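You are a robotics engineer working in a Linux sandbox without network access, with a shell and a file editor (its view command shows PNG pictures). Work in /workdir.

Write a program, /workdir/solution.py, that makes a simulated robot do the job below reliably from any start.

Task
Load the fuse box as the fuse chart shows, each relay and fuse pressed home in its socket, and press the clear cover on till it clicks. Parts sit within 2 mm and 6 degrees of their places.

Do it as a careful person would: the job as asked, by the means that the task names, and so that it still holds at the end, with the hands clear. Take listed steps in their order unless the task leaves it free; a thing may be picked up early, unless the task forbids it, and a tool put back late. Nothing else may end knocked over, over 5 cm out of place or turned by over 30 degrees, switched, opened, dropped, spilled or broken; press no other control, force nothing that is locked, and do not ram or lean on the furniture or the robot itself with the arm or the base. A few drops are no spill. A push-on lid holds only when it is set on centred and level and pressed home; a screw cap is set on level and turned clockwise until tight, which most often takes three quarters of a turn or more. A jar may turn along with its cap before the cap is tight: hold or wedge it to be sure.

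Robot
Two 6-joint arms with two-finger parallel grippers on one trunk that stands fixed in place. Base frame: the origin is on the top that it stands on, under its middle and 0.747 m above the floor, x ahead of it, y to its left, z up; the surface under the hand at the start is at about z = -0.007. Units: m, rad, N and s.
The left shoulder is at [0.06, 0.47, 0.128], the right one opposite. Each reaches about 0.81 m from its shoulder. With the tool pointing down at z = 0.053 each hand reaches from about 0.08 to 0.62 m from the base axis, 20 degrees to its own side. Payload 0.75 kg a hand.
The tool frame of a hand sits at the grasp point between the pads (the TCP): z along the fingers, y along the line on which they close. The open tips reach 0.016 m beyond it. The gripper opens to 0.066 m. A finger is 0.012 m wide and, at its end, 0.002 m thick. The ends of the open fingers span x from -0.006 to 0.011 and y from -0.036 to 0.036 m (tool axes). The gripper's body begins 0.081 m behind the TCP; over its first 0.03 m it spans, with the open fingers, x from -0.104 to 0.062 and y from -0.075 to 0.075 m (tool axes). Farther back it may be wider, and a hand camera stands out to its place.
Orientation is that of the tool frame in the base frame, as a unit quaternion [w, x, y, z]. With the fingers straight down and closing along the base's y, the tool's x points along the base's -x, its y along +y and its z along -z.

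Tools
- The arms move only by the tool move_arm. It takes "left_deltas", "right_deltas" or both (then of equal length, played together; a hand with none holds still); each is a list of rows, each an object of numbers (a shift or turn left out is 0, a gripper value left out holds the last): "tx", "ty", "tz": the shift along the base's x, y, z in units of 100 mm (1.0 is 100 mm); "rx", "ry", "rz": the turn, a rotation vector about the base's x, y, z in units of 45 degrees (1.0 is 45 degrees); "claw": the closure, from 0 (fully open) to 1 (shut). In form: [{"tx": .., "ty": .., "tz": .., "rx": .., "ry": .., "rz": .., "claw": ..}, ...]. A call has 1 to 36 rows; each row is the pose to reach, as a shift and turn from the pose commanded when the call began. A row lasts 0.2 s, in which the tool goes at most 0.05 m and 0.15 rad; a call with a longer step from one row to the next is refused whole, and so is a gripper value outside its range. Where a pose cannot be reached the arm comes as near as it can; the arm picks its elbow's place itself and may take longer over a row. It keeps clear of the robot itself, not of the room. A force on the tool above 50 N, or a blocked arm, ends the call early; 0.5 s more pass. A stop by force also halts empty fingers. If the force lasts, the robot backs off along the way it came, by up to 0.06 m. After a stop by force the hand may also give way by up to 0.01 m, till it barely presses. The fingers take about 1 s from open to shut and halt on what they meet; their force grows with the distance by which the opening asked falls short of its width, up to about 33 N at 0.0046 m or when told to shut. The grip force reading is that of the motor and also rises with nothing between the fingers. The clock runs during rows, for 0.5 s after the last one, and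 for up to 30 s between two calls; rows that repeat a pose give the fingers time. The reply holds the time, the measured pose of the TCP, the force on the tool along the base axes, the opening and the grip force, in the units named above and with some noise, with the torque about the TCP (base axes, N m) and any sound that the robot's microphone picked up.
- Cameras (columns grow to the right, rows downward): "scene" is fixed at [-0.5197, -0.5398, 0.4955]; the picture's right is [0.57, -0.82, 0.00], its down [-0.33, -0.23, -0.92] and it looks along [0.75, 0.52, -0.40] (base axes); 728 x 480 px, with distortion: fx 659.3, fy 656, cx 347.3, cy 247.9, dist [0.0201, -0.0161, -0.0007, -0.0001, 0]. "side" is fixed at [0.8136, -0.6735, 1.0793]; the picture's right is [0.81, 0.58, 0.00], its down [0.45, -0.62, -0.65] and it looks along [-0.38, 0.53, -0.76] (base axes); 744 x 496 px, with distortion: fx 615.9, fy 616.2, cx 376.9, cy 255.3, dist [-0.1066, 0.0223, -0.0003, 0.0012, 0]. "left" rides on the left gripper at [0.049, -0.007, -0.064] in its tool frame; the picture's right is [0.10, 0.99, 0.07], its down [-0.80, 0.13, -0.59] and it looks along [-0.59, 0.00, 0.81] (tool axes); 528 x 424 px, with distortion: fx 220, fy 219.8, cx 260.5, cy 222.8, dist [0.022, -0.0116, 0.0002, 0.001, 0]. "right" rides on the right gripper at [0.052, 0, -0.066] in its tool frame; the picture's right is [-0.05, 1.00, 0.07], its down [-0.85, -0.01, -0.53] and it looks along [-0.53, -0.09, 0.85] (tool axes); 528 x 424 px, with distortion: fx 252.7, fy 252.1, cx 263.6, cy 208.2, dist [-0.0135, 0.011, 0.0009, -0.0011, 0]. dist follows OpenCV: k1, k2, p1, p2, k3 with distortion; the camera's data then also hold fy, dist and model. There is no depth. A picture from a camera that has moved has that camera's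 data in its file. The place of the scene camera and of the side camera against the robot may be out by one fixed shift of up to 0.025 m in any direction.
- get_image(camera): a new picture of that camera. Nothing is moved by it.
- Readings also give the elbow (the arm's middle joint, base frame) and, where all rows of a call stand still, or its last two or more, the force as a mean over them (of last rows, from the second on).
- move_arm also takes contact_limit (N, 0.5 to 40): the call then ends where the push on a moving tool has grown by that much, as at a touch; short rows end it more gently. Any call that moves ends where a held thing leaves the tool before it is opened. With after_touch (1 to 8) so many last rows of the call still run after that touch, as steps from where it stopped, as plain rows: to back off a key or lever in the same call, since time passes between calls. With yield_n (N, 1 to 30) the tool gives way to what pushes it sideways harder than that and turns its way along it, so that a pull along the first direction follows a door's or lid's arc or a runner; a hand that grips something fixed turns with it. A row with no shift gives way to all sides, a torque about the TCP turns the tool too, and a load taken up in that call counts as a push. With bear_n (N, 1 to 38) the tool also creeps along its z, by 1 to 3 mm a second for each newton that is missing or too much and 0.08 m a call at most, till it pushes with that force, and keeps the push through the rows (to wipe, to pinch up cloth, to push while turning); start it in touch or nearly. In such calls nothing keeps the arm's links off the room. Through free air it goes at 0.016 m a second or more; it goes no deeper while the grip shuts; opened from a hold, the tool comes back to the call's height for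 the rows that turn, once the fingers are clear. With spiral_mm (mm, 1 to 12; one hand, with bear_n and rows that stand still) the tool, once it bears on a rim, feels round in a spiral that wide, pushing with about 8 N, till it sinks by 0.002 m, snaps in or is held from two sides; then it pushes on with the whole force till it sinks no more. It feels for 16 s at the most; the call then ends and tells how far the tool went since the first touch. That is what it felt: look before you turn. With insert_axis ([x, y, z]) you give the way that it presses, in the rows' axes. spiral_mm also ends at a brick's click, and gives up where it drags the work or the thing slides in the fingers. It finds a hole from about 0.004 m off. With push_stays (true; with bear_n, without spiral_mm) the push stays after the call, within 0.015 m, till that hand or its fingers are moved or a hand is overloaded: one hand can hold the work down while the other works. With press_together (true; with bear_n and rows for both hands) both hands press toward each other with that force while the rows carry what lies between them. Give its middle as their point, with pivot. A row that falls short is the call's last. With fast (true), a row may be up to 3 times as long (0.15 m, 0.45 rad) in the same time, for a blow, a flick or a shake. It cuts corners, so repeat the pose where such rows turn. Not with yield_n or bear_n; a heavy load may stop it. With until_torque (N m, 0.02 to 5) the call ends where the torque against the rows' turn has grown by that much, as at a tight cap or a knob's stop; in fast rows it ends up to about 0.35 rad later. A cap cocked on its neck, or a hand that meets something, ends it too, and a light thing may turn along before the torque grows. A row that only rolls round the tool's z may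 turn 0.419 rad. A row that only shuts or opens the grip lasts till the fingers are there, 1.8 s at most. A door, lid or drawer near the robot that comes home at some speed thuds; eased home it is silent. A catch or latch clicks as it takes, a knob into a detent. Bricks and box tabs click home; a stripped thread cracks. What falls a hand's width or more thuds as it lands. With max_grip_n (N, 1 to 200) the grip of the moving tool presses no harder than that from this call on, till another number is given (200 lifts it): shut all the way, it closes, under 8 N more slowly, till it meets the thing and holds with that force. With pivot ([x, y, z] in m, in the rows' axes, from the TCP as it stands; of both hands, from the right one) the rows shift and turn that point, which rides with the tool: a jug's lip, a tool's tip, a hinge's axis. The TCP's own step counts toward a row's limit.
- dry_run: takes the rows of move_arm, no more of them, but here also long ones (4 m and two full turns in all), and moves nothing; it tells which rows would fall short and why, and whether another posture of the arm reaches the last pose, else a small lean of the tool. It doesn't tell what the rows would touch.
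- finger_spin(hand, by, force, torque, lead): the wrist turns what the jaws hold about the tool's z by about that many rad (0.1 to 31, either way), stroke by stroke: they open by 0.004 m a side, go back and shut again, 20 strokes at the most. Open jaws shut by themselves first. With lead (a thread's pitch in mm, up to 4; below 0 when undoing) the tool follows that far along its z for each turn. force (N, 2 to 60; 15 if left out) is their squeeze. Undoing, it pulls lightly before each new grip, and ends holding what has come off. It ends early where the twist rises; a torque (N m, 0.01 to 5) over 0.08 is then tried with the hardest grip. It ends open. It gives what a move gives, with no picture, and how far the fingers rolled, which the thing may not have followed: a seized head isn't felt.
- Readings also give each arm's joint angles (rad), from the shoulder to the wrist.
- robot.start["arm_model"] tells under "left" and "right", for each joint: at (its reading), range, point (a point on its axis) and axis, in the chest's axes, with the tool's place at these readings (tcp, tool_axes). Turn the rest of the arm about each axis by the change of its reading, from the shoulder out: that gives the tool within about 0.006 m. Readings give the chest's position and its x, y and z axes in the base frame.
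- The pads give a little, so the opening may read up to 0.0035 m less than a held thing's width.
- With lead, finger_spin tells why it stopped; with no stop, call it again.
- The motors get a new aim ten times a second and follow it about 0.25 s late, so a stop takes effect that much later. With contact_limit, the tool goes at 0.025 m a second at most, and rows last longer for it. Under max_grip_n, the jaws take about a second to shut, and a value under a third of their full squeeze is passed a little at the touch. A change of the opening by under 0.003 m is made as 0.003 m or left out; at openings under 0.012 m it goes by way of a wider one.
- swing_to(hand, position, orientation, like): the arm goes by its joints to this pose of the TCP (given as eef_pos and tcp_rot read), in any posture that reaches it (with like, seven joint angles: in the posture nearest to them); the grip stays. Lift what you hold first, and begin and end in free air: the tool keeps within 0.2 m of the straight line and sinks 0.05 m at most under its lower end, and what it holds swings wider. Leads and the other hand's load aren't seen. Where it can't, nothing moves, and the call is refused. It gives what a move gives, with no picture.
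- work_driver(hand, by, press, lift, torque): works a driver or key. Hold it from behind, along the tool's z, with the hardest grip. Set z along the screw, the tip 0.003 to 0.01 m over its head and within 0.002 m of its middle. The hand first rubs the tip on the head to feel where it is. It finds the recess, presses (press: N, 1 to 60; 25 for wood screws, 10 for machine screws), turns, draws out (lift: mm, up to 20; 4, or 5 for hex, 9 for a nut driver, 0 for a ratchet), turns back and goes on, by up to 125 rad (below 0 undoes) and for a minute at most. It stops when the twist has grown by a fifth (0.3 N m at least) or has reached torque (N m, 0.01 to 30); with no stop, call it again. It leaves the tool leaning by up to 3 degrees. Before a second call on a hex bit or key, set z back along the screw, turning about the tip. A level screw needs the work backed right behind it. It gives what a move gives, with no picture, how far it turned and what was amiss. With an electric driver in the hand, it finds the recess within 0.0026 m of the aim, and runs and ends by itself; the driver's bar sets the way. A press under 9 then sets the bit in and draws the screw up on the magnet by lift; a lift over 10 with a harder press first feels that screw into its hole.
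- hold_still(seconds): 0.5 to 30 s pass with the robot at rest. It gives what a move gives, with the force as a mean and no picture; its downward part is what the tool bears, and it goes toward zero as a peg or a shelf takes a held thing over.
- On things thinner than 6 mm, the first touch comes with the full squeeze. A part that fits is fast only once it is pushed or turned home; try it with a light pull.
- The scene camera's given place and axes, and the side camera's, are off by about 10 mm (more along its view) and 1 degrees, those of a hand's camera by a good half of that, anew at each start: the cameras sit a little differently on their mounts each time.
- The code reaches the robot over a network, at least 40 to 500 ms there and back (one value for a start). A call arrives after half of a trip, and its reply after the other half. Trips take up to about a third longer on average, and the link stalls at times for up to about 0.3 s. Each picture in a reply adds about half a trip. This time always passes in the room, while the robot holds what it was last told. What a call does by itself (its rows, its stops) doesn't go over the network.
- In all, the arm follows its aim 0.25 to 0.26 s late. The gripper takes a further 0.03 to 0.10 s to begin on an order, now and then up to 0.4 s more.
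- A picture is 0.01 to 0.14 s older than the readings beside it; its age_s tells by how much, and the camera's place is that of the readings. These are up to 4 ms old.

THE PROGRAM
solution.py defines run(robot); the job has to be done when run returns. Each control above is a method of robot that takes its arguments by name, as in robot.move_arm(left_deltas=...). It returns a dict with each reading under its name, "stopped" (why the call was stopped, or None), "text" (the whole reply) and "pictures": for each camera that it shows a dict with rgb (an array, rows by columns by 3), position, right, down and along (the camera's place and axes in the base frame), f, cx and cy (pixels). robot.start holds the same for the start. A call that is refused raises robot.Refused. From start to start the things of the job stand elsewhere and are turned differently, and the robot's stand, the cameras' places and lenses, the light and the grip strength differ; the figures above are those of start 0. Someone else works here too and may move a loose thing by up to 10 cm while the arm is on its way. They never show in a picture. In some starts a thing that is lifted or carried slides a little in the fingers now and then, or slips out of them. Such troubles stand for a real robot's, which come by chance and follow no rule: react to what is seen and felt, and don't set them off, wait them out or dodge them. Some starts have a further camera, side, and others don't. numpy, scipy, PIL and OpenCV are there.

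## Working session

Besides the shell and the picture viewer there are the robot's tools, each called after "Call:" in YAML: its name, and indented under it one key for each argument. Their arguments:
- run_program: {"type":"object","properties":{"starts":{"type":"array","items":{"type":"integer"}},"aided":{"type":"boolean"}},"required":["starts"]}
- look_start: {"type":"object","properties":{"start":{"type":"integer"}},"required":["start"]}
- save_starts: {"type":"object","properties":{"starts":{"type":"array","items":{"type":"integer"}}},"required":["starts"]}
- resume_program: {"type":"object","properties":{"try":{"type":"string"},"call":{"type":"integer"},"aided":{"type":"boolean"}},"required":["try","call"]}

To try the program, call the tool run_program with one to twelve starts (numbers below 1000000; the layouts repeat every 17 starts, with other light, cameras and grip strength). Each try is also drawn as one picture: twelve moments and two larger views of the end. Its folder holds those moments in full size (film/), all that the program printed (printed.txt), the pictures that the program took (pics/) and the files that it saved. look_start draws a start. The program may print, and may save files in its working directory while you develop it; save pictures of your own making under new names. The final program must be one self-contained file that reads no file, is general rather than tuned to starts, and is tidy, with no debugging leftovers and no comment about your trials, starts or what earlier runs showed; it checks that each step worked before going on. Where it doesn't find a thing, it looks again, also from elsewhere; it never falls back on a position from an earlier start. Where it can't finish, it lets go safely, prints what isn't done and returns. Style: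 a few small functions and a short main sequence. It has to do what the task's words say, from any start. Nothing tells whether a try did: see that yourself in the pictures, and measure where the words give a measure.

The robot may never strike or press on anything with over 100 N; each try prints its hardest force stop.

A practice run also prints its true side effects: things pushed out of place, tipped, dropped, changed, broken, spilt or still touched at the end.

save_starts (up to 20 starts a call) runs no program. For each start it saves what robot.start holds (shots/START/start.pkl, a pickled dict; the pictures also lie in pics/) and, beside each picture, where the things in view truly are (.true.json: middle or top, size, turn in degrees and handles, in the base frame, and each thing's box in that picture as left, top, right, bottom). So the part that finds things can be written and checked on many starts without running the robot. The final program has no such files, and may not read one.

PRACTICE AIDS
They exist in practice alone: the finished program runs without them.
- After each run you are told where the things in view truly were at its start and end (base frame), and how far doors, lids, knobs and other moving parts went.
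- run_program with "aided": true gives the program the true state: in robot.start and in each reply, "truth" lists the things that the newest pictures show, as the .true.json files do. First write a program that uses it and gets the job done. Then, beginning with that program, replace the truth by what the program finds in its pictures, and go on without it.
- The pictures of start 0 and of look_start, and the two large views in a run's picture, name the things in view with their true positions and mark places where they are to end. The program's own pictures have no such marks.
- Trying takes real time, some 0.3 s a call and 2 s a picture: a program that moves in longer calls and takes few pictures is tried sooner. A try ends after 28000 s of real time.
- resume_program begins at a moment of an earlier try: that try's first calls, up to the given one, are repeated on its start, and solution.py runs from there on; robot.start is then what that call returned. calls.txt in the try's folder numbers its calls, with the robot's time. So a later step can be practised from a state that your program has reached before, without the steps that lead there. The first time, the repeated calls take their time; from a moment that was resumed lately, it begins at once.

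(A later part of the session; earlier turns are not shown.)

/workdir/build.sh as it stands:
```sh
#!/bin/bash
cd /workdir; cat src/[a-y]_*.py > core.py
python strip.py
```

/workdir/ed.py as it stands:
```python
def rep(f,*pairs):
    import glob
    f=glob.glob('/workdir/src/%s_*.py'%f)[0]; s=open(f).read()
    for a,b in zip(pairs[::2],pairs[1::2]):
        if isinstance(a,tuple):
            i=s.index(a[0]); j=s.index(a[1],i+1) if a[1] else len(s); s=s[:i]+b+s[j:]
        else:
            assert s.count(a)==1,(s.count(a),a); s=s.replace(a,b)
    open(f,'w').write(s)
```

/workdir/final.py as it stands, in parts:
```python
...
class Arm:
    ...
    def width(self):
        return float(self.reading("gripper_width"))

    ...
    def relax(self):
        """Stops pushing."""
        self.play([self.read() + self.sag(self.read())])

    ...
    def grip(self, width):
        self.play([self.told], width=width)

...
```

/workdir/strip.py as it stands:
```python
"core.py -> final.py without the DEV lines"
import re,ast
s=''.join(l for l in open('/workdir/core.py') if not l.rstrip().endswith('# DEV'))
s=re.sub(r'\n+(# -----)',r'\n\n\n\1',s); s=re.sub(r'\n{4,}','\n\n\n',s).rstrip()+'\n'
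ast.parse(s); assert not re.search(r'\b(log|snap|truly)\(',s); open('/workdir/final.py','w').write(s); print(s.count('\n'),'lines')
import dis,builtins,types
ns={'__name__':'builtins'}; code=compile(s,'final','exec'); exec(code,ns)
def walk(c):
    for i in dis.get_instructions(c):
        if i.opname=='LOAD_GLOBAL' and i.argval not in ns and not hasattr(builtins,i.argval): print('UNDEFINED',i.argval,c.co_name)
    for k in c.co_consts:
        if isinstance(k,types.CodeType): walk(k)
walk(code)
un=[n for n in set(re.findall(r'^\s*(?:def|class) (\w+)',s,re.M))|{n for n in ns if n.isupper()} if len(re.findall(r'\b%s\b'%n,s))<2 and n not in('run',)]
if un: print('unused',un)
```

View /workdir/v/p2.png

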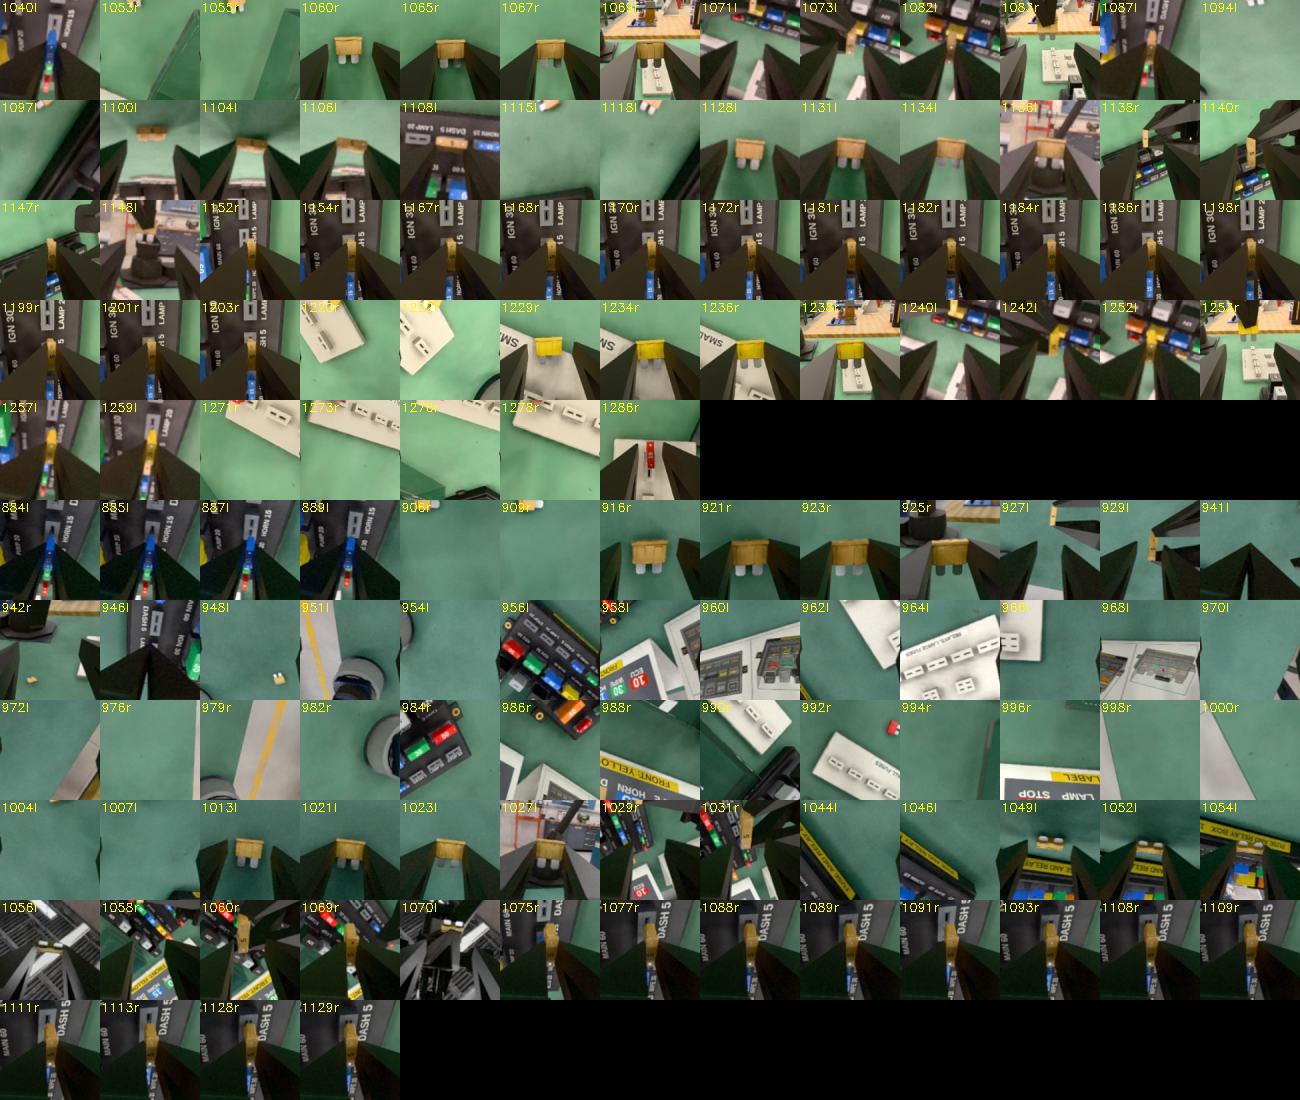

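```bash
cd /workdir && cat > solution.py <<'E'
def run(robot):
    print(robot.start["text"][:1500])
    r = robot.hold_still(seconds=1)
    print({k: r[k] for k in ("right_gripper_width", "right_gripper_force", "right_contact_force", "right_eef_pos")})
    robot.get_image(camera="right")
E
```

```text
(no output)
```

Call:
resume_program:
  try: "061_start220"
  call: 967

```text
start 220: the program ran to its end; ended at 1486 s after 2 calls; force stops 0; side effects: fb cover is still touched; picture: runs/063_start220/film.png
truly, at the start (base frame, m): fuse box middle [0.334, 0.006, 0.017], turned -95.0 degrees; power relay middle [0.369, 0.383, 0.016], turned -72.0 degrees; micro relay middle [0.189, 0.281, 0.003], turned -171.0 degrees; power relay middle [0.293, 0.42, 0.006], turned -112.0 degrees; micro relay middle [0.512, 0.191, 0.003], turned 107.0 degrees; power relay middle [0.206, 0.033, 0.006], turned -28.0 degrees; large blade fuse middle [0.138, 0.319, 0.0], turned -113.0 degrees; large blade fuse middle [0.35, 0.164, 0.0], turned -8.0 degrees; large blade fuse middle [0.45, 0.151, 0.0], turned -166.0 degrees; large blade fuse middle [0.088, 0.053, 0.0], turned 51.0 degrees; large blade fuse middle [0.482, 0.25, 0.0], turned 157.0 degrees; small blade fuse middle [0.452, -0.022, -0.002], turned -27.0 degrees; small blade fuse middle [0.134, -0.192, -0.002], turned -26.0 degrees; small blade fuse middle [0.124, -0.29, -0.002], turned 138.0 degrees; small blade fuse middle [0.475, -0.177, -0.002], turned -126.0 degrees; small blade fuse middle [0.381, -0.149, -0.002], turned -12.0 degrees
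truly, at the end (base frame, m): fuse box middle [0.334, 0.006, 0.017], turned -95.0 degrees; power relay middle [0.37, -0.073, 0.045], turned -95.0 degrees; micro relay middle [0.38, 0.039, 0.045], turned 85.0 degrees; power relay middle [0.377, 0.001, 0.045], turned -95.0 degrees; micro relay middle [0.373, -0.036, 0.045], turned -95.0 degrees; power relay middle [0.384, 0.076, 0.045], turned -95.0 degrees; large blade fuse middle [0.341, 0.08, 0.042], turned -95.0 degrees; large blade fuse middle [0.338, 0.043, 0.042], turned -95.0 degrees; large blade fuse middle [0.334, 0.005, 0.042], turned -95.0 degrees; large blade fuse middle [0.331, -0.032, 0.042], turned -95.0 degrees; large blade fuse middle [0.327, -0.07, 0.042], turned -95.0 degrees; small blade fuse middle [0.289, -0.068, 0.035], turned -95.0 degrees; small blade fuse middle [0.3, 0.055, 0.035], turned -95.0 degrees; small blade fuse middle [0.297, 0.025, 0.035], turned -95.0 degrees; small blade fuse middle [0.294, -0.006, 0.035], turned -95.0 degrees; small blade fuse middle [0.292, -0.037, 0.035], turned -95.0 degrees
time: 1484.6
left_eef_pos: [0.2743, 0.4696, 0.2024]
left_tcp_rot: [0.018, 0.009, 1.0, -0.007]
left_contact_force: [0.3, -1.7, -3.3]
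left_mean force: [0.05, -1.46, -3.68]
left_wrist_torque: [-0.08, 0.04, 0.08]
left_gripper_width: 0.0314
left_gripper_force: 0.1
left_joint angles: [-0.012, -0.503, 0.0, 2.133, 0.014, 1.475, -0.031]
left_elbow: [-0.032, 0.469, 0.4199]
right_eef_pos: [0.3924, -0.3264, 0.0679]
right_tcp_rot: [0.053, -0.703, 0.708, 0.039]
right_contact_force: [3.0, 1.2, 6.3]
right_mean force: [3.41, 1.17, 7.12]
right_wrist_torque: [-0.25, 0.47, 0.03]
right_gripper_width: 0.0139
right_gripper_force: 26.2
right_joint angles: [0.344, 0.108, 0.0, 2.002, 0.14, 0.974, -1.295]
right_elbow: [0.1461, -0.4389, 0.4201]
right joints allow a turn about the tool's z of: [4.363, -1.745]
chest position: [0.0001, -0.0002, 0.1279]
chest axes: [[1.0, 0.0, 0.0001], [0.0, 1.0, -0.0001], [-0.0001, 0.0001, 1.0]]
{'right_gripper_width': 0.0118, 'right_gripper_force': 25.8, 'right_contact_force': [4.4, 0.9, 6.5], 'right_eef_pos': [0.3924, -0.3264, 0.0679]}
```

```bash
cd /workdir && cp final.py solution.py; cat runs/061_start220/pics/1097_right.json | cut -c1-60; cat runs/062*/pics/*right.json | cut -c1-60; sed -n 1028,1040p runs/061_start220/calls.txt
```

```text
{"position": [0.3774, -0.385, 0.1238], "right": [-0.9962, 0.
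1028 1556.8 s move_arm
1029 1557.0 s get_image
1030 1559.2 s move_arm
1031 1560.9 s move_arm
1032 1561.0 s get_image
1033 1562.6 s move_arm
1034 1563.8 s move_arm
1035 1565.1 s move_arm
1036 1565.2 s get_image
1037 1567.0 s move_arm
1038 1567.1 s get_image
1039 1570.1 s move_arm
1040 1570.2 s get_imagecat: 'runs/062*/pics/*right.json': No such file or directory
```

```bash
cd /workdir && cp -r src old/src059 && python - <<'E'
from ed import rep
rep('h','''    if arm.width() < 0.002 or match < 0.35:
''','''    poorest = 0.35 if isinstance(thing, Part) else 0.1  # The cover's black handle hardly stands out from the box.
    if arm.width() < 0.002 or match < poorest:
''','''    arm.grip(0)
''','''    arm.grip(0)
    if arm.width() >= grip.width + 0.002:
        arm.relax()  # Fingertips that bear on something shut slowly.
''')
E
./build.sh && cp final.py solution.py && diff old/final_059.py solution.py; python -c "import solution" && grep -n -i "DEV\|open(\|pickle\|truth" solution.py; cp final.py old/final_064.py
```

```text
1833 lines
1530c1530,1531
<     if arm.width() < 0.002 or match < 0.35:
---
>     poorest = 0.35 if isinstance(thing, Part) else 0.1  # The cover's black handle hardly stands out from the box.
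>     if arm.width() < 0.002 or match < poorest:
1550a1552,1553
>     if arm.width() >= grip.width + 0.002:
>         arm.relax()  # Fingertips that bear on something shut slowly.
```

Call:
run_program:
  starts: [17014,34016,51011,68009,85005,102003,340006,510008,680012,850000,935007,952013]

```text
start 17014: the program ran to its end; ended at 1651 s after 1147 calls; force stops 0; side effects: none; picture: runs/064_start17014/film.png
truly, at the start (base frame, m): fuse box middle [0.25, -0.071, 0.013], turned -81.0 degrees; power relay middle [0.312, 0.254, 0.01], turned 155.0 degrees; micro relay middle [0.367, 0.205, -0.002], turned -28.0 degrees; power relay middle [0.13, 0.27, 0.012], turned 160.0 degrees; micro relay middle [0.236, 0.304, 0.009], turned -92.0 degrees; power relay middle [0.189, 0.355, 0.002], turned 110.0 degrees; large blade fuse middle [0.052, 0.322, -0.005], turned -137.0 degrees; large blade fuse middle [0.106, 0.17, -0.005], turned 1.0 degrees; large blade fuse middle [0.373, 0.086, -0.005], turned 70.0 degrees; large blade fuse middle [0.087, -0.007, -0.005], turned -140.0 degrees; large blade fuse middle [0.375, -0.113, -0.005], turned -170.0 degrees; small blade fuse middle [0.206, -0.568, -0.007], turned 179.0 degrees; small blade fuse middle [0.229, -0.298, 0.003], turned -68.0 degrees; small blade fuse middle [0.141, -0.074, -0.007], turned -66.0 degrees; small blade fuse middle [0.05, -0.143, -0.007], turned -142.0 degrees; small blade fuse middle [0.217, -0.387, 0.003], turned 57.0 degrees
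truly, at the end (base frame, m): fuse box middle [0.25, -0.067, 0.013], turned -82.0 degrees; power relay middle [0.307, -0.143, 0.045], turned -82.0 degrees; micro relay middle [0.29, -0.019, 0.044], turned -82.0 degrees; power relay middle [0.296, -0.06, 0.045], turned -82.0 degrees; micro relay middle [0.302, -0.102, 0.045], turned -82.0 degrees; power relay middle [0.285, 0.022, 0.045], turned -82.0 degrees; large blade fuse middle [0.238, 0.015, 0.041], turned -82.0 degrees; large blade fuse middle [0.244, -0.026, 0.041], turned -82.0 degrees; large blade fuse middle [0.25, -0.067, 0.041], turned -82.0 degrees; large blade fuse middle [0.255, -0.108, 0.041], turned 98.0 degrees; large blade fuse middle [0.261, -0.149, 0.042], turned -82.0 degrees; small blade fuse middle [0.2, -0.022, 0.034], turned -82.0 degrees; small blade fuse middle [0.205, -0.055, 0.034], turned -82.0 degrees; small blade fuse middle [0.21, -0.089, 0.034], turned -82.0 degrees; small blade fuse middle [0.214, -0.123, 0.034], turned 98.0 degrees; small blade fuse middle [0.219, -0.157, 0.034], turned 98.0 degrees
The fuse box is loaded and its cover is on.

start 34016: the program ran to its end; ended at 1968 s after 1225 calls; force stops 0; side effects: none; picture: runs/064_start34016/film.png
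truly, at the start (base frame, m): fuse box middle [0.334, 0.006, 0.017], turned -95.0 degrees; power relay middle [0.369, 0.383, 0.016], turned -72.0 degrees; micro relay middle [0.189, 0.281, 0.003], turned -171.0 degrees; power relay middle [0.293, 0.42, 0.006], turned -112.0 degrees; micro relay middle [0.512, 0.191, 0.003], turned 107.0 degrees; power relay middle [0.206, 0.033, 0.006], turned -28.0 degrees; large blade fuse middle [0.138, 0.319, 0.0], turned -113.0 degrees; large blade fuse middle [0.35, 0.164, 0.0], turned -8.0 degrees; large blade fuse middle [0.45, 0.151, 0.0], turned -166.0 degrees; large blade fuse middle [0.088, 0.053, 0.0], turned 51.0 degrees; large blade fuse middle [0.482, 0.25, 0.0], turned 157.0 degrees; small blade fuse middle [0.452, -0.022, -0.002], turned -27.0 degrees; small blade fuse middle [0.134, -0.192, -0.002], turned -26.0 degrees; small blade fuse middle [0.124, -0.29, -0.002], turned 138.0 degrees; small blade fuse middle [0.475, -0.177, -0.002], turned -126.0 degrees; small blade fuse middle [0.381, -0.149, -0.002], turned -12.0 degrees
truly, at the end (base frame, m): fuse box middle [0.335, 0.006, 0.017], turned -95.0 degrees; power relay middle [0.371, -0.073, 0.045], turned -95.0 degrees; micro relay middle [0.381, 0.04, 0.045], turned 85.0 degrees; power relay middle [0.384, 0.077, 0.045], turned 85.0 degrees; micro relay middle [0.374, -0.035, 0.045], turned -95.0 degrees; power relay middle [0.378, 0.002, 0.045], turned -95.0 degrees; large blade fuse middle [0.342, 0.081, 0.042], turned -95.0 degrees; large blade fuse middle [0.339, 0.043, 0.042], turned -95.0 degrees; large blade fuse middle [0.335, 0.006, 0.042], turned -95.0 degrees; large blade fuse middle [0.332, -0.031, 0.042], turned -95.0 degrees; large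 blade fuse middle [0.328, -0.069, 0.042], turned -95.0 degrees; small blade fuse middle [0.301, 0.055, 0.035], turned -95.0 degrees; small blade fuse middle [0.298, 0.025, 0.035], turned -95.0 degrees; small blade fuse middle [0.295, -0.006, 0.035], turned -95.0 degrees; small blade fuse middle [0.293, -0.036, 0.035], turned 85.0 degrees; small blade fuse middle [0.29, -0.067, 0.035], turned 85.0 degrees
A step failed: the right arm stopped: stopped in row 1 (left hand): the held thing le
A step failed: the red small fuse is not where it was seen
A step failed: the green small fuse did not go into its place
The fuse box is loaded and its cover is on.

start 51011: the program ran to its end; ended at 1696 s after 1035 calls; force stops 0; side effects: none; picture: runs/064_start51011/film.png
truly, at the start (base frame, m): fuse box middle [0.383, -0.031, 0.021], turned 179.0 degrees; power relay middle [0.455, 0.39, 0.01], turned 157.0 degrees; micro relay middle [0.496, 0.197, 0.006], turned -154.0 degrees; power relay middle [0.206, 0.242, 0.01], turned 86.0 degrees; micro relay middle [0.371, 0.09, 0.006], turned -72.0 degrees; power relay middle [0.293, 0.458, 0.01], turned 170.0 degrees; large blade fuse middle [0.434, 0.114, 0.003], turned -150.0 degrees; large blade fuse middle [0.407, 0.19, 0.013], turned 85.0 degrees; large blade fuse middle [0.282, 0.143, 0.003], turned -143.0 degrees; large blade fuse middle [0.504, 0.083, 0.003], turned -94.0 degrees; large blade fuse middle [0.174, 0.1, 0.003], turned -31.0 degrees; small blade fuse middle [0.093, -0.227, 0.001], turned -94.0 degrees; small blade fuse middle [0.521, -0.185, 0.001], turned 101.0 degrees; small blade fuse middle [0.238, -0.28, 0.011], turned 56.0 degrees; small blade fuse middle [0.207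, -0.031, 0.001], turned 66.0 degrees; small blade fuse middle [0.285, -0.414, 0.001], turned 31.0 degrees
truly, at the end (base frame, m): fuse box middle [0.387, -0.028, 0.021], turned 179.0 degrees; power relay middle [0.386, -0.072, 0.051], turned 179.0 degrees; micro relay middle [0.346, -0.072, 0.05], turned 179.0 degrees; power relay middle [0.306, -0.071, 0.051], turned 179.0 degrees; micro relay middle [0.425, -0.073, 0.05], turned 179.0 degrees; power relay middle [0.465, -0.074, 0.051], turned 179.0 degrees; large blade fuse middle [0.466, -0.029, 0.048], turned -1.0 degrees; large blade fuse middle [0.426, -0.028, 0.048], turned 179.0 degrees; large blade fuse middle [0.387, -0.028, 0.047], turned 179.0 degrees; large blade fuse middle [0.347, -0.027, 0.048], turned 179.0 degrees; large blade fuse middle [0.307, -0.026, 0.048], turned 179.0 degrees; small blade fuse middle [0.306, 0.015, 0.04], turned -1.0 degrees; small blade fuse middle [0.404, 0.013, 0.04], turned -1.0 degrees; small blade fuse middle [0.371, 0.014, 0.04], turned 179.0 degrees; small blade fuse middle [0.469, 0.011, 0.04], turned -1.0 degrees; fuse box cover middle [0.387, -0.028, 0.061], turned -1.0 degrees
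A step failed: the black power relay is no longer held as it was
The fuse box is loaded and its cover is on.

start 68009: the program ran to its end; ended at 1525 s after 1021 calls; force stops 0; side effects: none; picture: runs/064_start68009/film.png
truly, at the start (base frame, m): fuse box middle [0.368, 0.018, 0.013], turned 87.0 degrees; power relay middle [0.232, 0.227, 0.003], turned 30.0 degrees; micro relay middle [0.483, 0.222, 0.0], turned 69.0 degrees; power relay middle [0.394, 0.399, 0.006], turned 157.0 degrees; micro relay middle [0.418, 0.367, 0.009], turned -99.0 degrees; power relay middle [0.449, 0.22, 0.007], turned -166.0 degrees; large blade fuse middle [0.519, 0.094, -0.003], turned 107.0 degrees; large blade fuse middle [0.268, 0.398, 0.002], turned -17.0 degrees; large blade fuse middle [0.183, 0.031, -0.003], turned -112.0 degrees; large blade fuse middle [0.165, 0.35, -0.003], turned 26.0 degrees; large blade fuse middle [0.161, -0.021, -0.003], turned 158.0 degrees; small blade fuse middle [0.492, -0.03, -0.005], turned -118.0 degrees; small blade fuse middle [0.173, -0.122, -0.005], turned 175.0 degrees; small blade fuse middle [0.562, -0.053, -0.005], turned 94.0 degrees; small blade fuse middle [0.339, -0.412, -0.005], turned -71.0 degrees; small blade fuse middle [0.107, -0.221, 0.004], turned -42.0 degrees
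truly, at the end (base frame, m): fuse box middle [0.367, 0.018, 0.013], turned 88.0 degrees; power relay middle [0.322, -0.056, 0.042], turned 88.0 degrees; micro relay middle [0.326, 0.057, 0.041], turned -92.0 degrees; power relay middle [0.327, 0.094, 0.042], turned -92.0 degrees; micro relay middle [0.323, -0.018, 0.041], turned 88.0 degrees; power relay middle [0.324, 0.019, 0.042], turned -92.0 degrees; large blade fuse middle [0.364, -0.057, 0.039], turned 88.0 degrees; large blade fuse middle [0.365, -0.02, 0.039], turned 88.0 degrees; large blade fuse middle [0.367, 0.018, 0.039], turned 88.0 degrees; large blade fuse middle [0.368, 0.055, 0.039], turned -92.0 degrees; large blade fuse middle [0.369, 0.092, 0.039], turned 88.0 degrees; small blade fuse middle [0.402, -0.06, 0.032], turned 88.0 degrees; small blade fuse middle [0.403, -0.029, 0.032], turned -92.0 degrees; small blade fuse middle [0.404, 0.001, 0.032], turned 88.0 degrees; small blade fuse middle [0.406, 0.032, 0.032], turned 88.0 degrees; small blade fuse middle [0.407, 0.062, 0.032], turned 88.0 degrees
The fuse box is loaded and its cover is on.

start 85005: the program ran to its end; ended at 1596 s after 950 calls; force stops 1, the hardest at 50 N; side effects: none; picture: runs/064_start85005/film.png
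truly, at the start (base frame, m): fuse box middle [0.275, -0.009, 0.019], turned -84.0 degrees; power relay middle [0.384, 0.055, 0.009], turned -81.0 degrees; micro relay middle [0.437, -0.262, 0.028], turned 97.0 degrees; power relay middle [0.145, 0.099, 0.009], turned -155.0 degrees; micro relay middle [0.383, 0.104, 0.006], turned -46.0 degrees; power relay middle [0.224, 0.433, 0.009], turned -56.0 degrees; large blade fuse middle [0.444, 0.289, 0.003], turned 90.0 degrees; large blade fuse middle [0.399, -0.25, 0.013], turned -90.0 degrees; large blade fuse middle [0.397, 0.462, 0.003], turned -55.0 degrees; large blade fuse middle [0.071, 0.227, 0.003], turned -123.0 degrees; large blade fuse middle [0.293, 0.414, 0.003], turned -105.0 degrees; small blade fuse middle [0.269, -0.345, 0.002], turned 122.0 degrees; small blade fuse middle [0.164, -0.263, 0.011], turned 125.0 degrees; small blade fuse middle [0.368, 0.003, 0.002], turned -137.0 degrees; small blade fuse middle [0.265, -0.166, 0.002], turned -28.0 degrees; small blade fuse middle [0.395, -0.43, 0.002], turned 162.0 degrees
truly, at the end (base frame, m): fuse box middle [0.275, -0.004, 0.019], turned -83.0 degrees; power relay middle [0.307, 0.073, 0.047], turned 97.0 degrees; micro relay middle [0.311, 0.037, 0.047], turned 97.0 degrees; power relay middle [0.324, -0.071, 0.047], turned -83.0 degrees; micro relay middle [0.319, -0.034, 0.047], turned -83.0 degrees; power relay middle [0.315, 0.001, 0.047], turned -83.0 degrees; large blade fuse middle [0.266, 0.069, 0.044], turned 97.0 degrees; large blade fuse middle [0.27, 0.032, 0.044], turned -83.0 degrees; large blade fuse middle [0.275, -0.004, 0.044], turned -83.0 degrees; large blade fuse middle [0.279, -0.039, 0.044], turned -83.0 degrees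; large blade fuse middle [0.283, -0.075, 0.044], turned -83.0 degrees; small blade fuse middle [0.229, 0.066, 0.037], turned -83.0 degrees; small blade fuse middle [0.233, 0.036, 0.037], turned 97.0 degrees; small blade fuse middle [0.236, 0.007, 0.037], turned -83.0 degrees; small blade fuse middle [0.239, -0.022, 0.037], turned -83.0 degrees; small blade fuse middle [0.243, -0.052, 0.037], turned -83.0 degrees
The fuse box is loaded and its cover is on.

start 102003: the program ran to its end; ended at 3179 s after 2054 calls; force stops 2, the hardest at 50 N; side effects: none; picture: runs/064_start102003/film.png
truly, at the start (base frame, m): fuse box middle [0.278, -0.058, 0.013], turned -86.0 degrees; power relay middle [0.309, 0.104, 0.005], turned -41.0 degrees; micro relay middle [0.168, 0.149, 0.0], turned 112.0 degrees; power relay middle [0.228, 0.355, 0.003], turned 75.0 degrees; micro relay middle [0.42, 0.133, 0.0], turned -102.0 degrees; power relay middle [0.17, 0.1, 0.003], turned 148.0 degrees; large blade fuse middle [0.045, 0.273, -0.004], turned 60.0 degrees; large blade fuse middle [0.392, 0.198, -0.004], turned 83.0 degrees; large blade fuse middle [0.223, 0.093, -0.004], turned 43.0 degrees; large blade fuse middle [0.335, 0.416, -0.004], turned 161.0 degrees; large blade fuse middle [0.158, 0.017, -0.004], turned -41.0 degrees; small blade fuse middle [0.456, -0.124, -0.005], turned 99.0 degrees; small blade fuse middle [0.153, -0.19, -0.005], turned -168.0 degrees; small blade fuse middle [0.373, 0.033, -0.005], turned 66.0 degrees; small blade fuse middle [0.405, -0.143, -0.005], turned 1.0 degrees; small blade fuse middle [0.173, -0.064, -0.005], turned 86.0 degrees
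truly, at the end (base frame, m): fuse box middle [0.293, -0.041, 0.013], turned -82.0 degrees; power relay middle [0.334, -0.035, 0.041], turned -82.0 degrees; micro relay middle [0.339, -0.071, 0.04], turned -82.0 degrees; power relay middle [0.324, 0.037, 0.041], turned -82.0 degrees; micro relay middle [0.329, 0.001, 0.04], turned -82.0 degrees; power relay middle [0.344, -0.108, 0.041], turned -82.0 degrees; large blade fuse middle [0.283, 0.032, 0.037], turned -82.0 degrees; large blade fuse middle [0.289, -0.005, 0.037], turned -82.0 degrees; large blade fuse middle [0.294, -0.041, 0.038], turned -82.0 degrees; large blade fuse middle [0.299, -0.077, 0.037], turned -82.0 degrees; large blade fuse middle [0.304, -0.113, 0.037], turned -82.0 degrees; small blade fuse middle [0.267, -0.12, 0.031], turned -82.0 degrees; small blade fuse middle [0.25, -0.001, 0.031], turned -82.0 degrees; small blade fuse middle [0.254, -0.031, 0.031], turned -82.0 degrees; small blade fuse middle [0.258, -0.061, 0.031], turned 98.0 degrees; small blade fuse middle [0.262, -0.09, 0.031], turned 98.0 degrees
A step failed: the red small fuse did not sit right in the fingers
A step failed: the red small fuse did not sit right in the fingers
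A step failed: the red small fuse did not sit right in the fingers
A step failed: the red small fuse did not sit right in the fingers
A step failed: the green small fuse did not go into its place
A step failed: the green small fuse did not sit right in the fingers
A step failed: the green small fuse did not go into its place
A step failed: the green small fuse did not sit right in the fingers
A step failed: the green small fuse did not go into its place
A step failed: the green small fuse did not go into its place
A step failed: the green small fuse did not go into its place
A step failed: the green small fuse is not where it was seen
A step failed: the green small fuse did not sit right in the fingers
A step failed: the green small fuse did not sit right in the fingers
The fuse box is loaded and its cover is on.

start 340006: the program ran to its end; ended at 1792 s after 1043 calls; force stops 0; side effects: none; picture: runs/064_start340006/film.png
truly, at the start (base frame, m): fuse box middle [0.3, -0.012, 0.021], turned -87.0 degrees; power relay middle [0.266, 0.354, 0.021], turned -1.0 degrees; micro relay middle [0.434, 0.222, 0.008], turned 133.0 degrees; power relay middle [0.166, 0.228, 0.011], turned 39.0 degrees; micro relay middle [0.322, 0.161, 0.018], turned -95.0 degrees; power relay middle [0.212, 0.379, 0.011], turned -173.0 degrees; large blade fuse middle [0.357, 0.339, 0.014], turned 159.0 degrees; large blade fuse middle [0.354, 0.436, 0.004], turned 163.0 degrees; large blade fuse middle [0.107, 0.263, 0.004], turned 164.0 degrees; large blade fuse middle [0.37, 0.156, 0.014], turned -19.0 degrees; large blade fuse middle [0.222, 0.186, 0.014], turned 155.0 degrees; small blade fuse middle [0.375, -0.44, 0.003], turned -125.0 degrees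; small blade fuse middle [0.173, -0.044, 0.003], turned 147.0 degrees; small blade fuse middle [0.091, -0.041, 0.003], turned 120.0 degrees; small blade fuse middle [0.447, -0.133, 0.003], turned 26.0 degrees; small blade fuse middle [0.279, -0.278, 0.012], turned -126.0 degrees
truly, at the end (base frame, m): fuse box middle [0.309, -0.01, 0.021], turned -87.0 degrees; power relay middle [0.348, 0.07, 0.051], turned 93.0 degrees; micro relay middle [0.354, -0.046, 0.051], turned -87.0 degrees; power relay middle [0.356, -0.085, 0.051], turned -87.0 degrees; micro relay middle [0.35, 0.031, 0.05], turned 93.0 degrees; power relay middle [0.352, -0.007, 0.051], turned -87.0 degrees; large blade fuse middle [0.305, 0.067, 0.048], turned -87.0 degrees; large blade fuse middle [0.307, 0.029, 0.048], turned -87.0 degrees; large blade fuse middle [0.309, -0.01, 0.048], turned -87.0 degrees; large blade fuse middle [0.311, -0.048, 0.048], turned -87.0 degrees; large blade fuse middle [0.313, -0.087, 0.048], turned -87.0 degrees; small blade fuse middle [0.267, 0.036, 0.04], turned -87.0 degrees; small blade fuse middle [0.268, 0.004, 0.04], turned 93.0 degrees; small blade fuse middle [0.27, -0.027, 0.041], turned -87.0 degrees; small blade fuse middle [0.272, -0.059, 0.041], turned -87.0 degrees; small blade fuse middle [0.273, -0.091, 0.041], turned 93.0 degrees
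A step failed: the black power relay has moved
A step failed: the black power relay is not where it was seen
The fuse box is loaded and its cover is on.

start 510008: the program ran to its end; ended at 1837 s after 1012 calls; force stops 0; side effects: none; picture: runs/064_start510008/film.png
truly, at the start (base frame, m): fuse box middle [0.309, 0.024, 0.02], turned -93.0 degrees; power relay middle [0.458, 0.352, 0.009], turned 20.0 degrees; micro relay middle [0.335, 0.194, 0.016], turned 93.0 degrees; power relay middle [0.482, 0.142, 0.009], turned -82.0 degrees; micro relay middle [0.412, 0.125, 0.005], turned -144.0 degrees; power relay middle [0.479, -0.083, 0.009], turned -167.0 degrees; large blade fuse middle [0.236, 0.212, 0.012], turned 144.0 degrees; large blade fuse middle [0.135, 0.214, 0.002], turned 118.0 degrees; large blade fuse middle [0.465, 0.224, 0.002], turned 176.0 degrees; large blade fuse middle [0.415, 0.472, 0.002], turned 119.0 degrees; large blade fuse middle [0.456, 0.0, 0.002], turned 123.0 degrees; small blade fuse middle [0.164, -0.296, 0.0], turned 21.0 degrees; small blade fuse middle [0.447, -0.147, 0.0], turned 122.0 degrees; small blade fuse middle [0.403, 0.009, 0.0], turned -118.0 degrees; small blade fuse middle [0.429, -0.08, 0.0], turned -47.0 degrees; small blade fuse middle [0.215, -0.124, 0.005], turned 38.0 degrees
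truly, at the end (base frame, m): fuse box middle [0.307, 0.023, 0.02], turned -94.0 degrees; power relay middle [0.36, 0.104, 0.053], turned -94.0 degrees; micro relay middle [0.357, 0.061, 0.052], turned 86.0 degrees; power relay middle [0.355, 0.019, 0.052], turned 86.0 degrees; micro relay middle [0.352, -0.022, 0.052], turned -94.0 degrees; power relay middle [0.349, -0.063, 0.053], turned -94.0 degrees; large blade fuse middle [0.313, 0.107, 0.049], turned 86.0 degrees; large blade fuse middle [0.31, 0.064, 0.049], turned 86.0 degrees; large blade fuse middle [0.307, 0.023, 0.049], turned -94.0 degrees; large blade fuse middle [0.305, -0.019, 0.049], turned -94.0 degrees; large blade fuse middle [0.302, -0.061, 0.049], turned 86.0 degrees; small blade fuse middle [0.27, 0.111, 0.041], turned -94.0 degrees; small blade fuse middle [0.268, 0.077, 0.041], turned -94.0 degrees; small blade fuse middle [0.266, 0.042, 0.041], turned 86.0 degrees; small blade fuse middle [0.263, 0.008, 0.041], turned -94.0 degrees; small blade fuse middle [0.261, -0.026, 0.041], turned -94.0 degrees
A step failed: the grey micro relay did not go into its place
A step failed: the grey micro relay did not go into its place
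The fuse box is loaded and its cover is on.

start 680012: the program ran to its end; ended at 1716 s after 1130 calls; force stops 0; side effects: none; picture: runs/064_start680012/film.png
truly, at the start (base frame, m): fuse box middle [0.243, 0.087, 0.02], turned -92.0 degrees; power relay middle [0.485, 0.404, 0.009], turned -163.0 degrees; micro relay middle [0.475, 0.32, 0.006], turned 39.0 degrees; power relay middle [0.219, 0.286, 0.009], turned -22.0 degrees; micro relay middle [0.503, 0.221, 0.006], turned -118.0 degrees; power relay middle [0.41, 0.466, 0.009], turned 22.0 degrees; large blade fuse middle [0.509, 0.127, 0.002], turned -159.0 degrees; large blade fuse middle [0.389, 0.334, 0.018], turned -120.0 degrees; large blade fuse middle [0.295, 0.427, 0.012], turned 86.0 degrees; large blade fuse middle [0.308, 0.309, 0.026], turned 176.0 degrees; large blade fuse middle [0.178, 0.281, 0.002], turned 70.0 degrees; small blade fuse middle [0.519, 0.014, 0.001], turned -1.0 degrees; small blade fuse middle [0.485, -0.195, 0.001], turned 21.0 degrees; small blade fuse middle [0.238, -0.2, 0.011], turned -149.0 degrees; small blade fuse middle [0.388, 0.044, 0.001], turned -104.0 degrees; small blade fuse middle [0.451, 0.021, 0.001], turned -123.0 degrees
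truly, at the end (base frame, m): fuse box middle [0.238, 0.091, 0.02], turned -90.0 degrees; power relay middle [0.282, 0.168, 0.049], turned 90.0 degrees; micro relay middle [0.282, 0.129, 0.049], turned -90.0 degrees; power relay middle [0.281, 0.013, 0.049], turned -90.0 degrees; micro relay middle [0.282, 0.051, 0.049], turned 90.0 degrees; power relay middle [0.282, 0.09, 0.05], turned 90.0 degrees; large blade fuse middle [0.238, 0.169, 0.046], turned 90.0 degrees; large blade fuse middle [0.238, 0.13, 0.046], turned -90.0 degrees; large blade fuse middle [0.238, 0.09, 0.046], turned 90.0 degrees; large blade fuse middle [0.238, 0.052, 0.046], turned 90.0 degrees; large blade fuse middle [0.237, 0.013, 0.046], turned -90.0 degrees; small blade fuse middle [0.198, 0.171, 0.039], turned -90.0 degrees; small blade fuse middle [0.198, 0.139, 0.039], turned -90.0 degrees; small blade fuse middle [0.198, 0.107, 0.039], turned -90.0 degrees; small blade fuse middle [0.198, 0.075, 0.039], turned -90.0 degrees; small blade fuse middle [0.198, 0.043, 0.039], turned -90.0 degrees
A step failed: the tan small fuse did not sit right in the fingers
The fuse box is loaded and its cover is on.

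start 850000: the program ran to its end; ended at 1584 s after 1053 calls; force stops 0; side effects: none; picture: runs/064_start850000/film.png
truly, at the start (base frame, m): fuse box middle [0.303, 0.045, 0.013], turned -110.0 degrees; power relay middle [0.208, 0.276, 0.003], turned 134.0 degrees; micro relay middle [0.422, -0.018, 0.0], turned -89.0 degrees; power relay middle [0.425, 0.136, 0.003], turned 26.0 degrees; micro relay middle [0.196, 0.155, 0.0], turned 11.0 degrees; power relay middle [0.468, 0.316, 0.003], turned -171.0 degrees; large blade fuse middle [0.494, 0.246, -0.003], turned -131.0 degrees; large blade fuse middle [0.504, 0.175, -0.003], turned 146.0 degrees; large blade fuse middle [0.468, -0.002, -0.003], turned -17.0 degrees; large blade fuse middle [0.523, 0.435, -0.003], turned 147.0 degrees; large blade fuse middle [0.532, 0.33, -0.003], turned 55.0 degrees; small blade fuse middle [0.433, -0.264, -0.005], turned 66.0 degrees; small blade fuse middle [0.026, -0.137, -0.005], turned -36.0 degrees; small blade fuse middle [0.171, 0.03, -0.005], turned 79.0 degrees; small blade fuse middle [0.208, -0.364, -0.005], turned 174.0 degrees; small blade fuse middle [0.103, -0.042, -0.005], turned -105.0 degrees
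truly, at the end (base frame, m): fuse box middle [0.303, 0.043, 0.013], turned -110.0 degrees; power relay middle [0.365, 0.097, 0.041], turned -110.0 degrees; micro relay middle [0.329, -0.004, 0.04], turned -110.0 degrees; power relay middle [0.341, 0.029, 0.04], turned 70.0 degrees; micro relay middle [0.353, 0.063, 0.04], turned 70.0 degrees; power relay middle [0.317, -0.038, 0.04], turned -110.0 degrees; large blade fuse middle [0.327, 0.111, 0.037], turned 70.0 degrees; large blade fuse middle [0.315, 0.077, 0.037], turned -110.0 degrees; large blade fuse middle [0.303, 0.043, 0.037], turned -110.0 degrees; large blade fuse middle [0.291, 0.009, 0.037], turned -110.0 degrees; large blade fuse middle [0.278, -0.025, 0.037], turned 70.0 degrees; small blade fuse middle [0.243, -0.014, 0.031], turned -110.0 degrees; small blade fuse middle [0.283, 0.098, 0.031], turned -110.0 degrees; small blade fuse middle [0.273, 0.069, 0.031], turned 70.0 degrees; small blade fuse middle [0.263, 0.041, 0.031], turned -110.0 degrees; small blade fuse middle [0.253, 0.014, 0.031], turned -110.0 degrees
A step failed: the green large fuse is not where it was seen
The fuse box is loaded and its cover is on.

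start 935007: the program ran to its end; ended at 1872 s after 1361 calls; force stops 0; side effects: none; picture: runs/064_start935007/film.png
truly, at the start (base frame, m): fuse box middle [0.307, 0.024, 0.021], turned -84.0 degrees; power relay middle [0.248, 0.441, 0.01], turned 55.0 degrees; micro relay middle [0.459, 0.063, 0.007], turned 122.0 degrees; power relay middle [0.153, 0.346, 0.01], turned -64.0 degrees; micro relay middle [0.506, 0.021, 0.007], turned -147.0 degrees; power relay middle [0.207, 0.232, 0.017], turned -99.0 degrees; large blade fuse middle [0.273, 0.282, 0.019], turned 84.0 degrees; large blade fuse middle [0.46, 0.193, 0.004], turned 147.0 degrees; large blade fuse middle [0.157, 0.195, 0.004], turned 105.0 degrees; large blade fuse middle [0.399, 0.303, 0.004], turned -61.0 degrees; large blade fuse middle [0.182, 0.065, 0.004], turned 78.0 degrees; small blade fuse middle [0.506, -0.065, 0.002], turned 87.0 degrees; small blade fuse middle [0.172, -0.194, 0.002], turned 154.0 degrees; small blade fuse middle [0.402, 0.062, 0.002], turned 179.0 degrees; small blade fuse middle [0.16, -0.049, 0.002], turned 14.0 degrees; small blade fuse middle [0.246, -0.224, 0.012], turned 180.0 degrees
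truly, at the end (base frame, m): fuse box middle [0.308, 0.025, 0.021], turned -84.0 degrees; power relay middle [0.35, 0.03, 0.05], turned -84.0 degrees; micro relay middle [0.354, -0.008, 0.049], turned -84.0 degrees; power relay middle [0.342, 0.106, 0.05], turned -84.0 degrees; micro relay middle [0.346, 0.068, 0.049], turned 96.0 degrees; power relay middle [0.358, -0.046, 0.05], turned -84.0 degrees; large blade fuse middle [0.299, 0.101, 0.047], turned 96.0 degrees; large blade fuse middle [0.304, 0.063, 0.047], turned -84.0 degrees; large blade fuse middle [0.308, 0.025, 0.047], turned -84.0 degrees; large blade fuse middle [0.312, -0.012, 0.047], turned -84.0 degrees; large blade fuse middle [0.316, -0.05, 0.047], turned -84.0 degrees; small blade fuse middle [0.26, 0.099, 0.04], turned -84.0 degrees; small blade fuse middle [0.264, 0.068, 0.04], turned -84.0 degrees; small blade fuse middle [0.267, 0.037, 0.04], turned -84.0 degrees; small blade fuse middle [0.27, 0.006, 0.04], turned -84.0 degrees; small blade fuse middle [0.274, -0.025, 0.04], turned -84.0 degrees
A step failed: the red small fuse is not where it was seen
A step failed: the right arm stopped: stopped in row 5 (right hand): the held thing l
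A step failed: the right arm stopped: stopped in row 5 (right hand): the held thing l
The fuse box is loaded and its cover is on.

start 952013: the program ran to its end; ended at 1763 s after 1228 calls; force stops 0; side effects: none; picture: runs/064_start952013/film.png
truly, at the start (base frame, m): fuse box middle [0.245, -0.053, 0.017], turned -174.0 degrees; power relay middle [0.253, 0.107, 0.006], turned 19.0 degrees; micro relay middle [0.177, 0.044, 0.003], turned -170.0 degrees; power relay middle [0.367, 0.158, 0.006], turned 87.0 degrees; micro relay middle [0.161, 0.108, 0.013], turned -127.0 degrees; power relay middle [0.446, 0.059, 0.006], turned -105.0 degrees; large blade fuse middle [0.257, 0.247, 0.0], turned -101.0 degrees; large blade fuse middle [0.309, 0.342, 0.0], turned 97.0 degrees; large blade fuse middle [0.381, 0.044, 0.0], turned 97.0 degrees; large blade fuse middle [0.132, 0.176, 0.014], turned 111.0 degrees; large blade fuse middle [0.236, 0.309, 0.0], turned -75.0 degrees; small blade fuse middle [0.434, -0.047, -0.002], turned -175.0 degrees; small blade fuse middle [0.394, -0.048, -0.002], turned 168.0 degrees; small blade fuse middle [0.206, -0.345, -0.002], turned -156.0 degrees; small blade fuse middle [0.289, -0.298, 0.008], turned 21.0 degrees; small blade fuse middle [0.281, -0.175, -0.002], turned 75.0 degrees
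truly, at the end (base frame, m): fuse box middle [0.243, -0.053, 0.017], turned -173.0 degrees; power relay middle [0.172, -0.107, 0.047], turned -173.0 degrees; micro relay middle [0.287, -0.092, 0.046], turned -173.0 degrees; power relay middle [0.249, -0.097, 0.047], turned -173.0 degrees; micro relay middle [0.21, -0.102, 0.046], turned -173.0 degrees; power relay middle [0.325, -0.087, 0.047], turned 7.0 degrees; large blade fuse middle [0.32, -0.044, 0.043], turned -173.0 degrees; large blade fuse middle [0.281, -0.049, 0.043], turned -173.0 degrees; large blade fuse middle [0.243, -0.053, 0.043], turned -173.0 degrees; large blade fuse middle [0.205, -0.058, 0.043], turned 7.0 degrees; large blade fuse middle [0.166, -0.063, 0.043], turned -173.0 degrees; small blade fuse middle [0.159, -0.024, 0.036], turned 7.0 degrees; small blade fuse middle [0.285, -0.008, 0.036], turned -173.0 degrees; small blade fuse middle [0.254, -0.012, 0.036], turned -173.0 degrees; small blade fuse middle [0.222, -0.016, 0.036], turned -173.0 degrees; small blade fuse middle [0.191, -0.02, 0.036], turned -173.0 degrees
A step failed: the red small fuse did not go into its place
A step failed: the right arm stopped: stopped in row 1 (left hand): the held thing le
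A step failed: the red small fuse did not go into its place
The fuse box is loaded and its cover is on.
```

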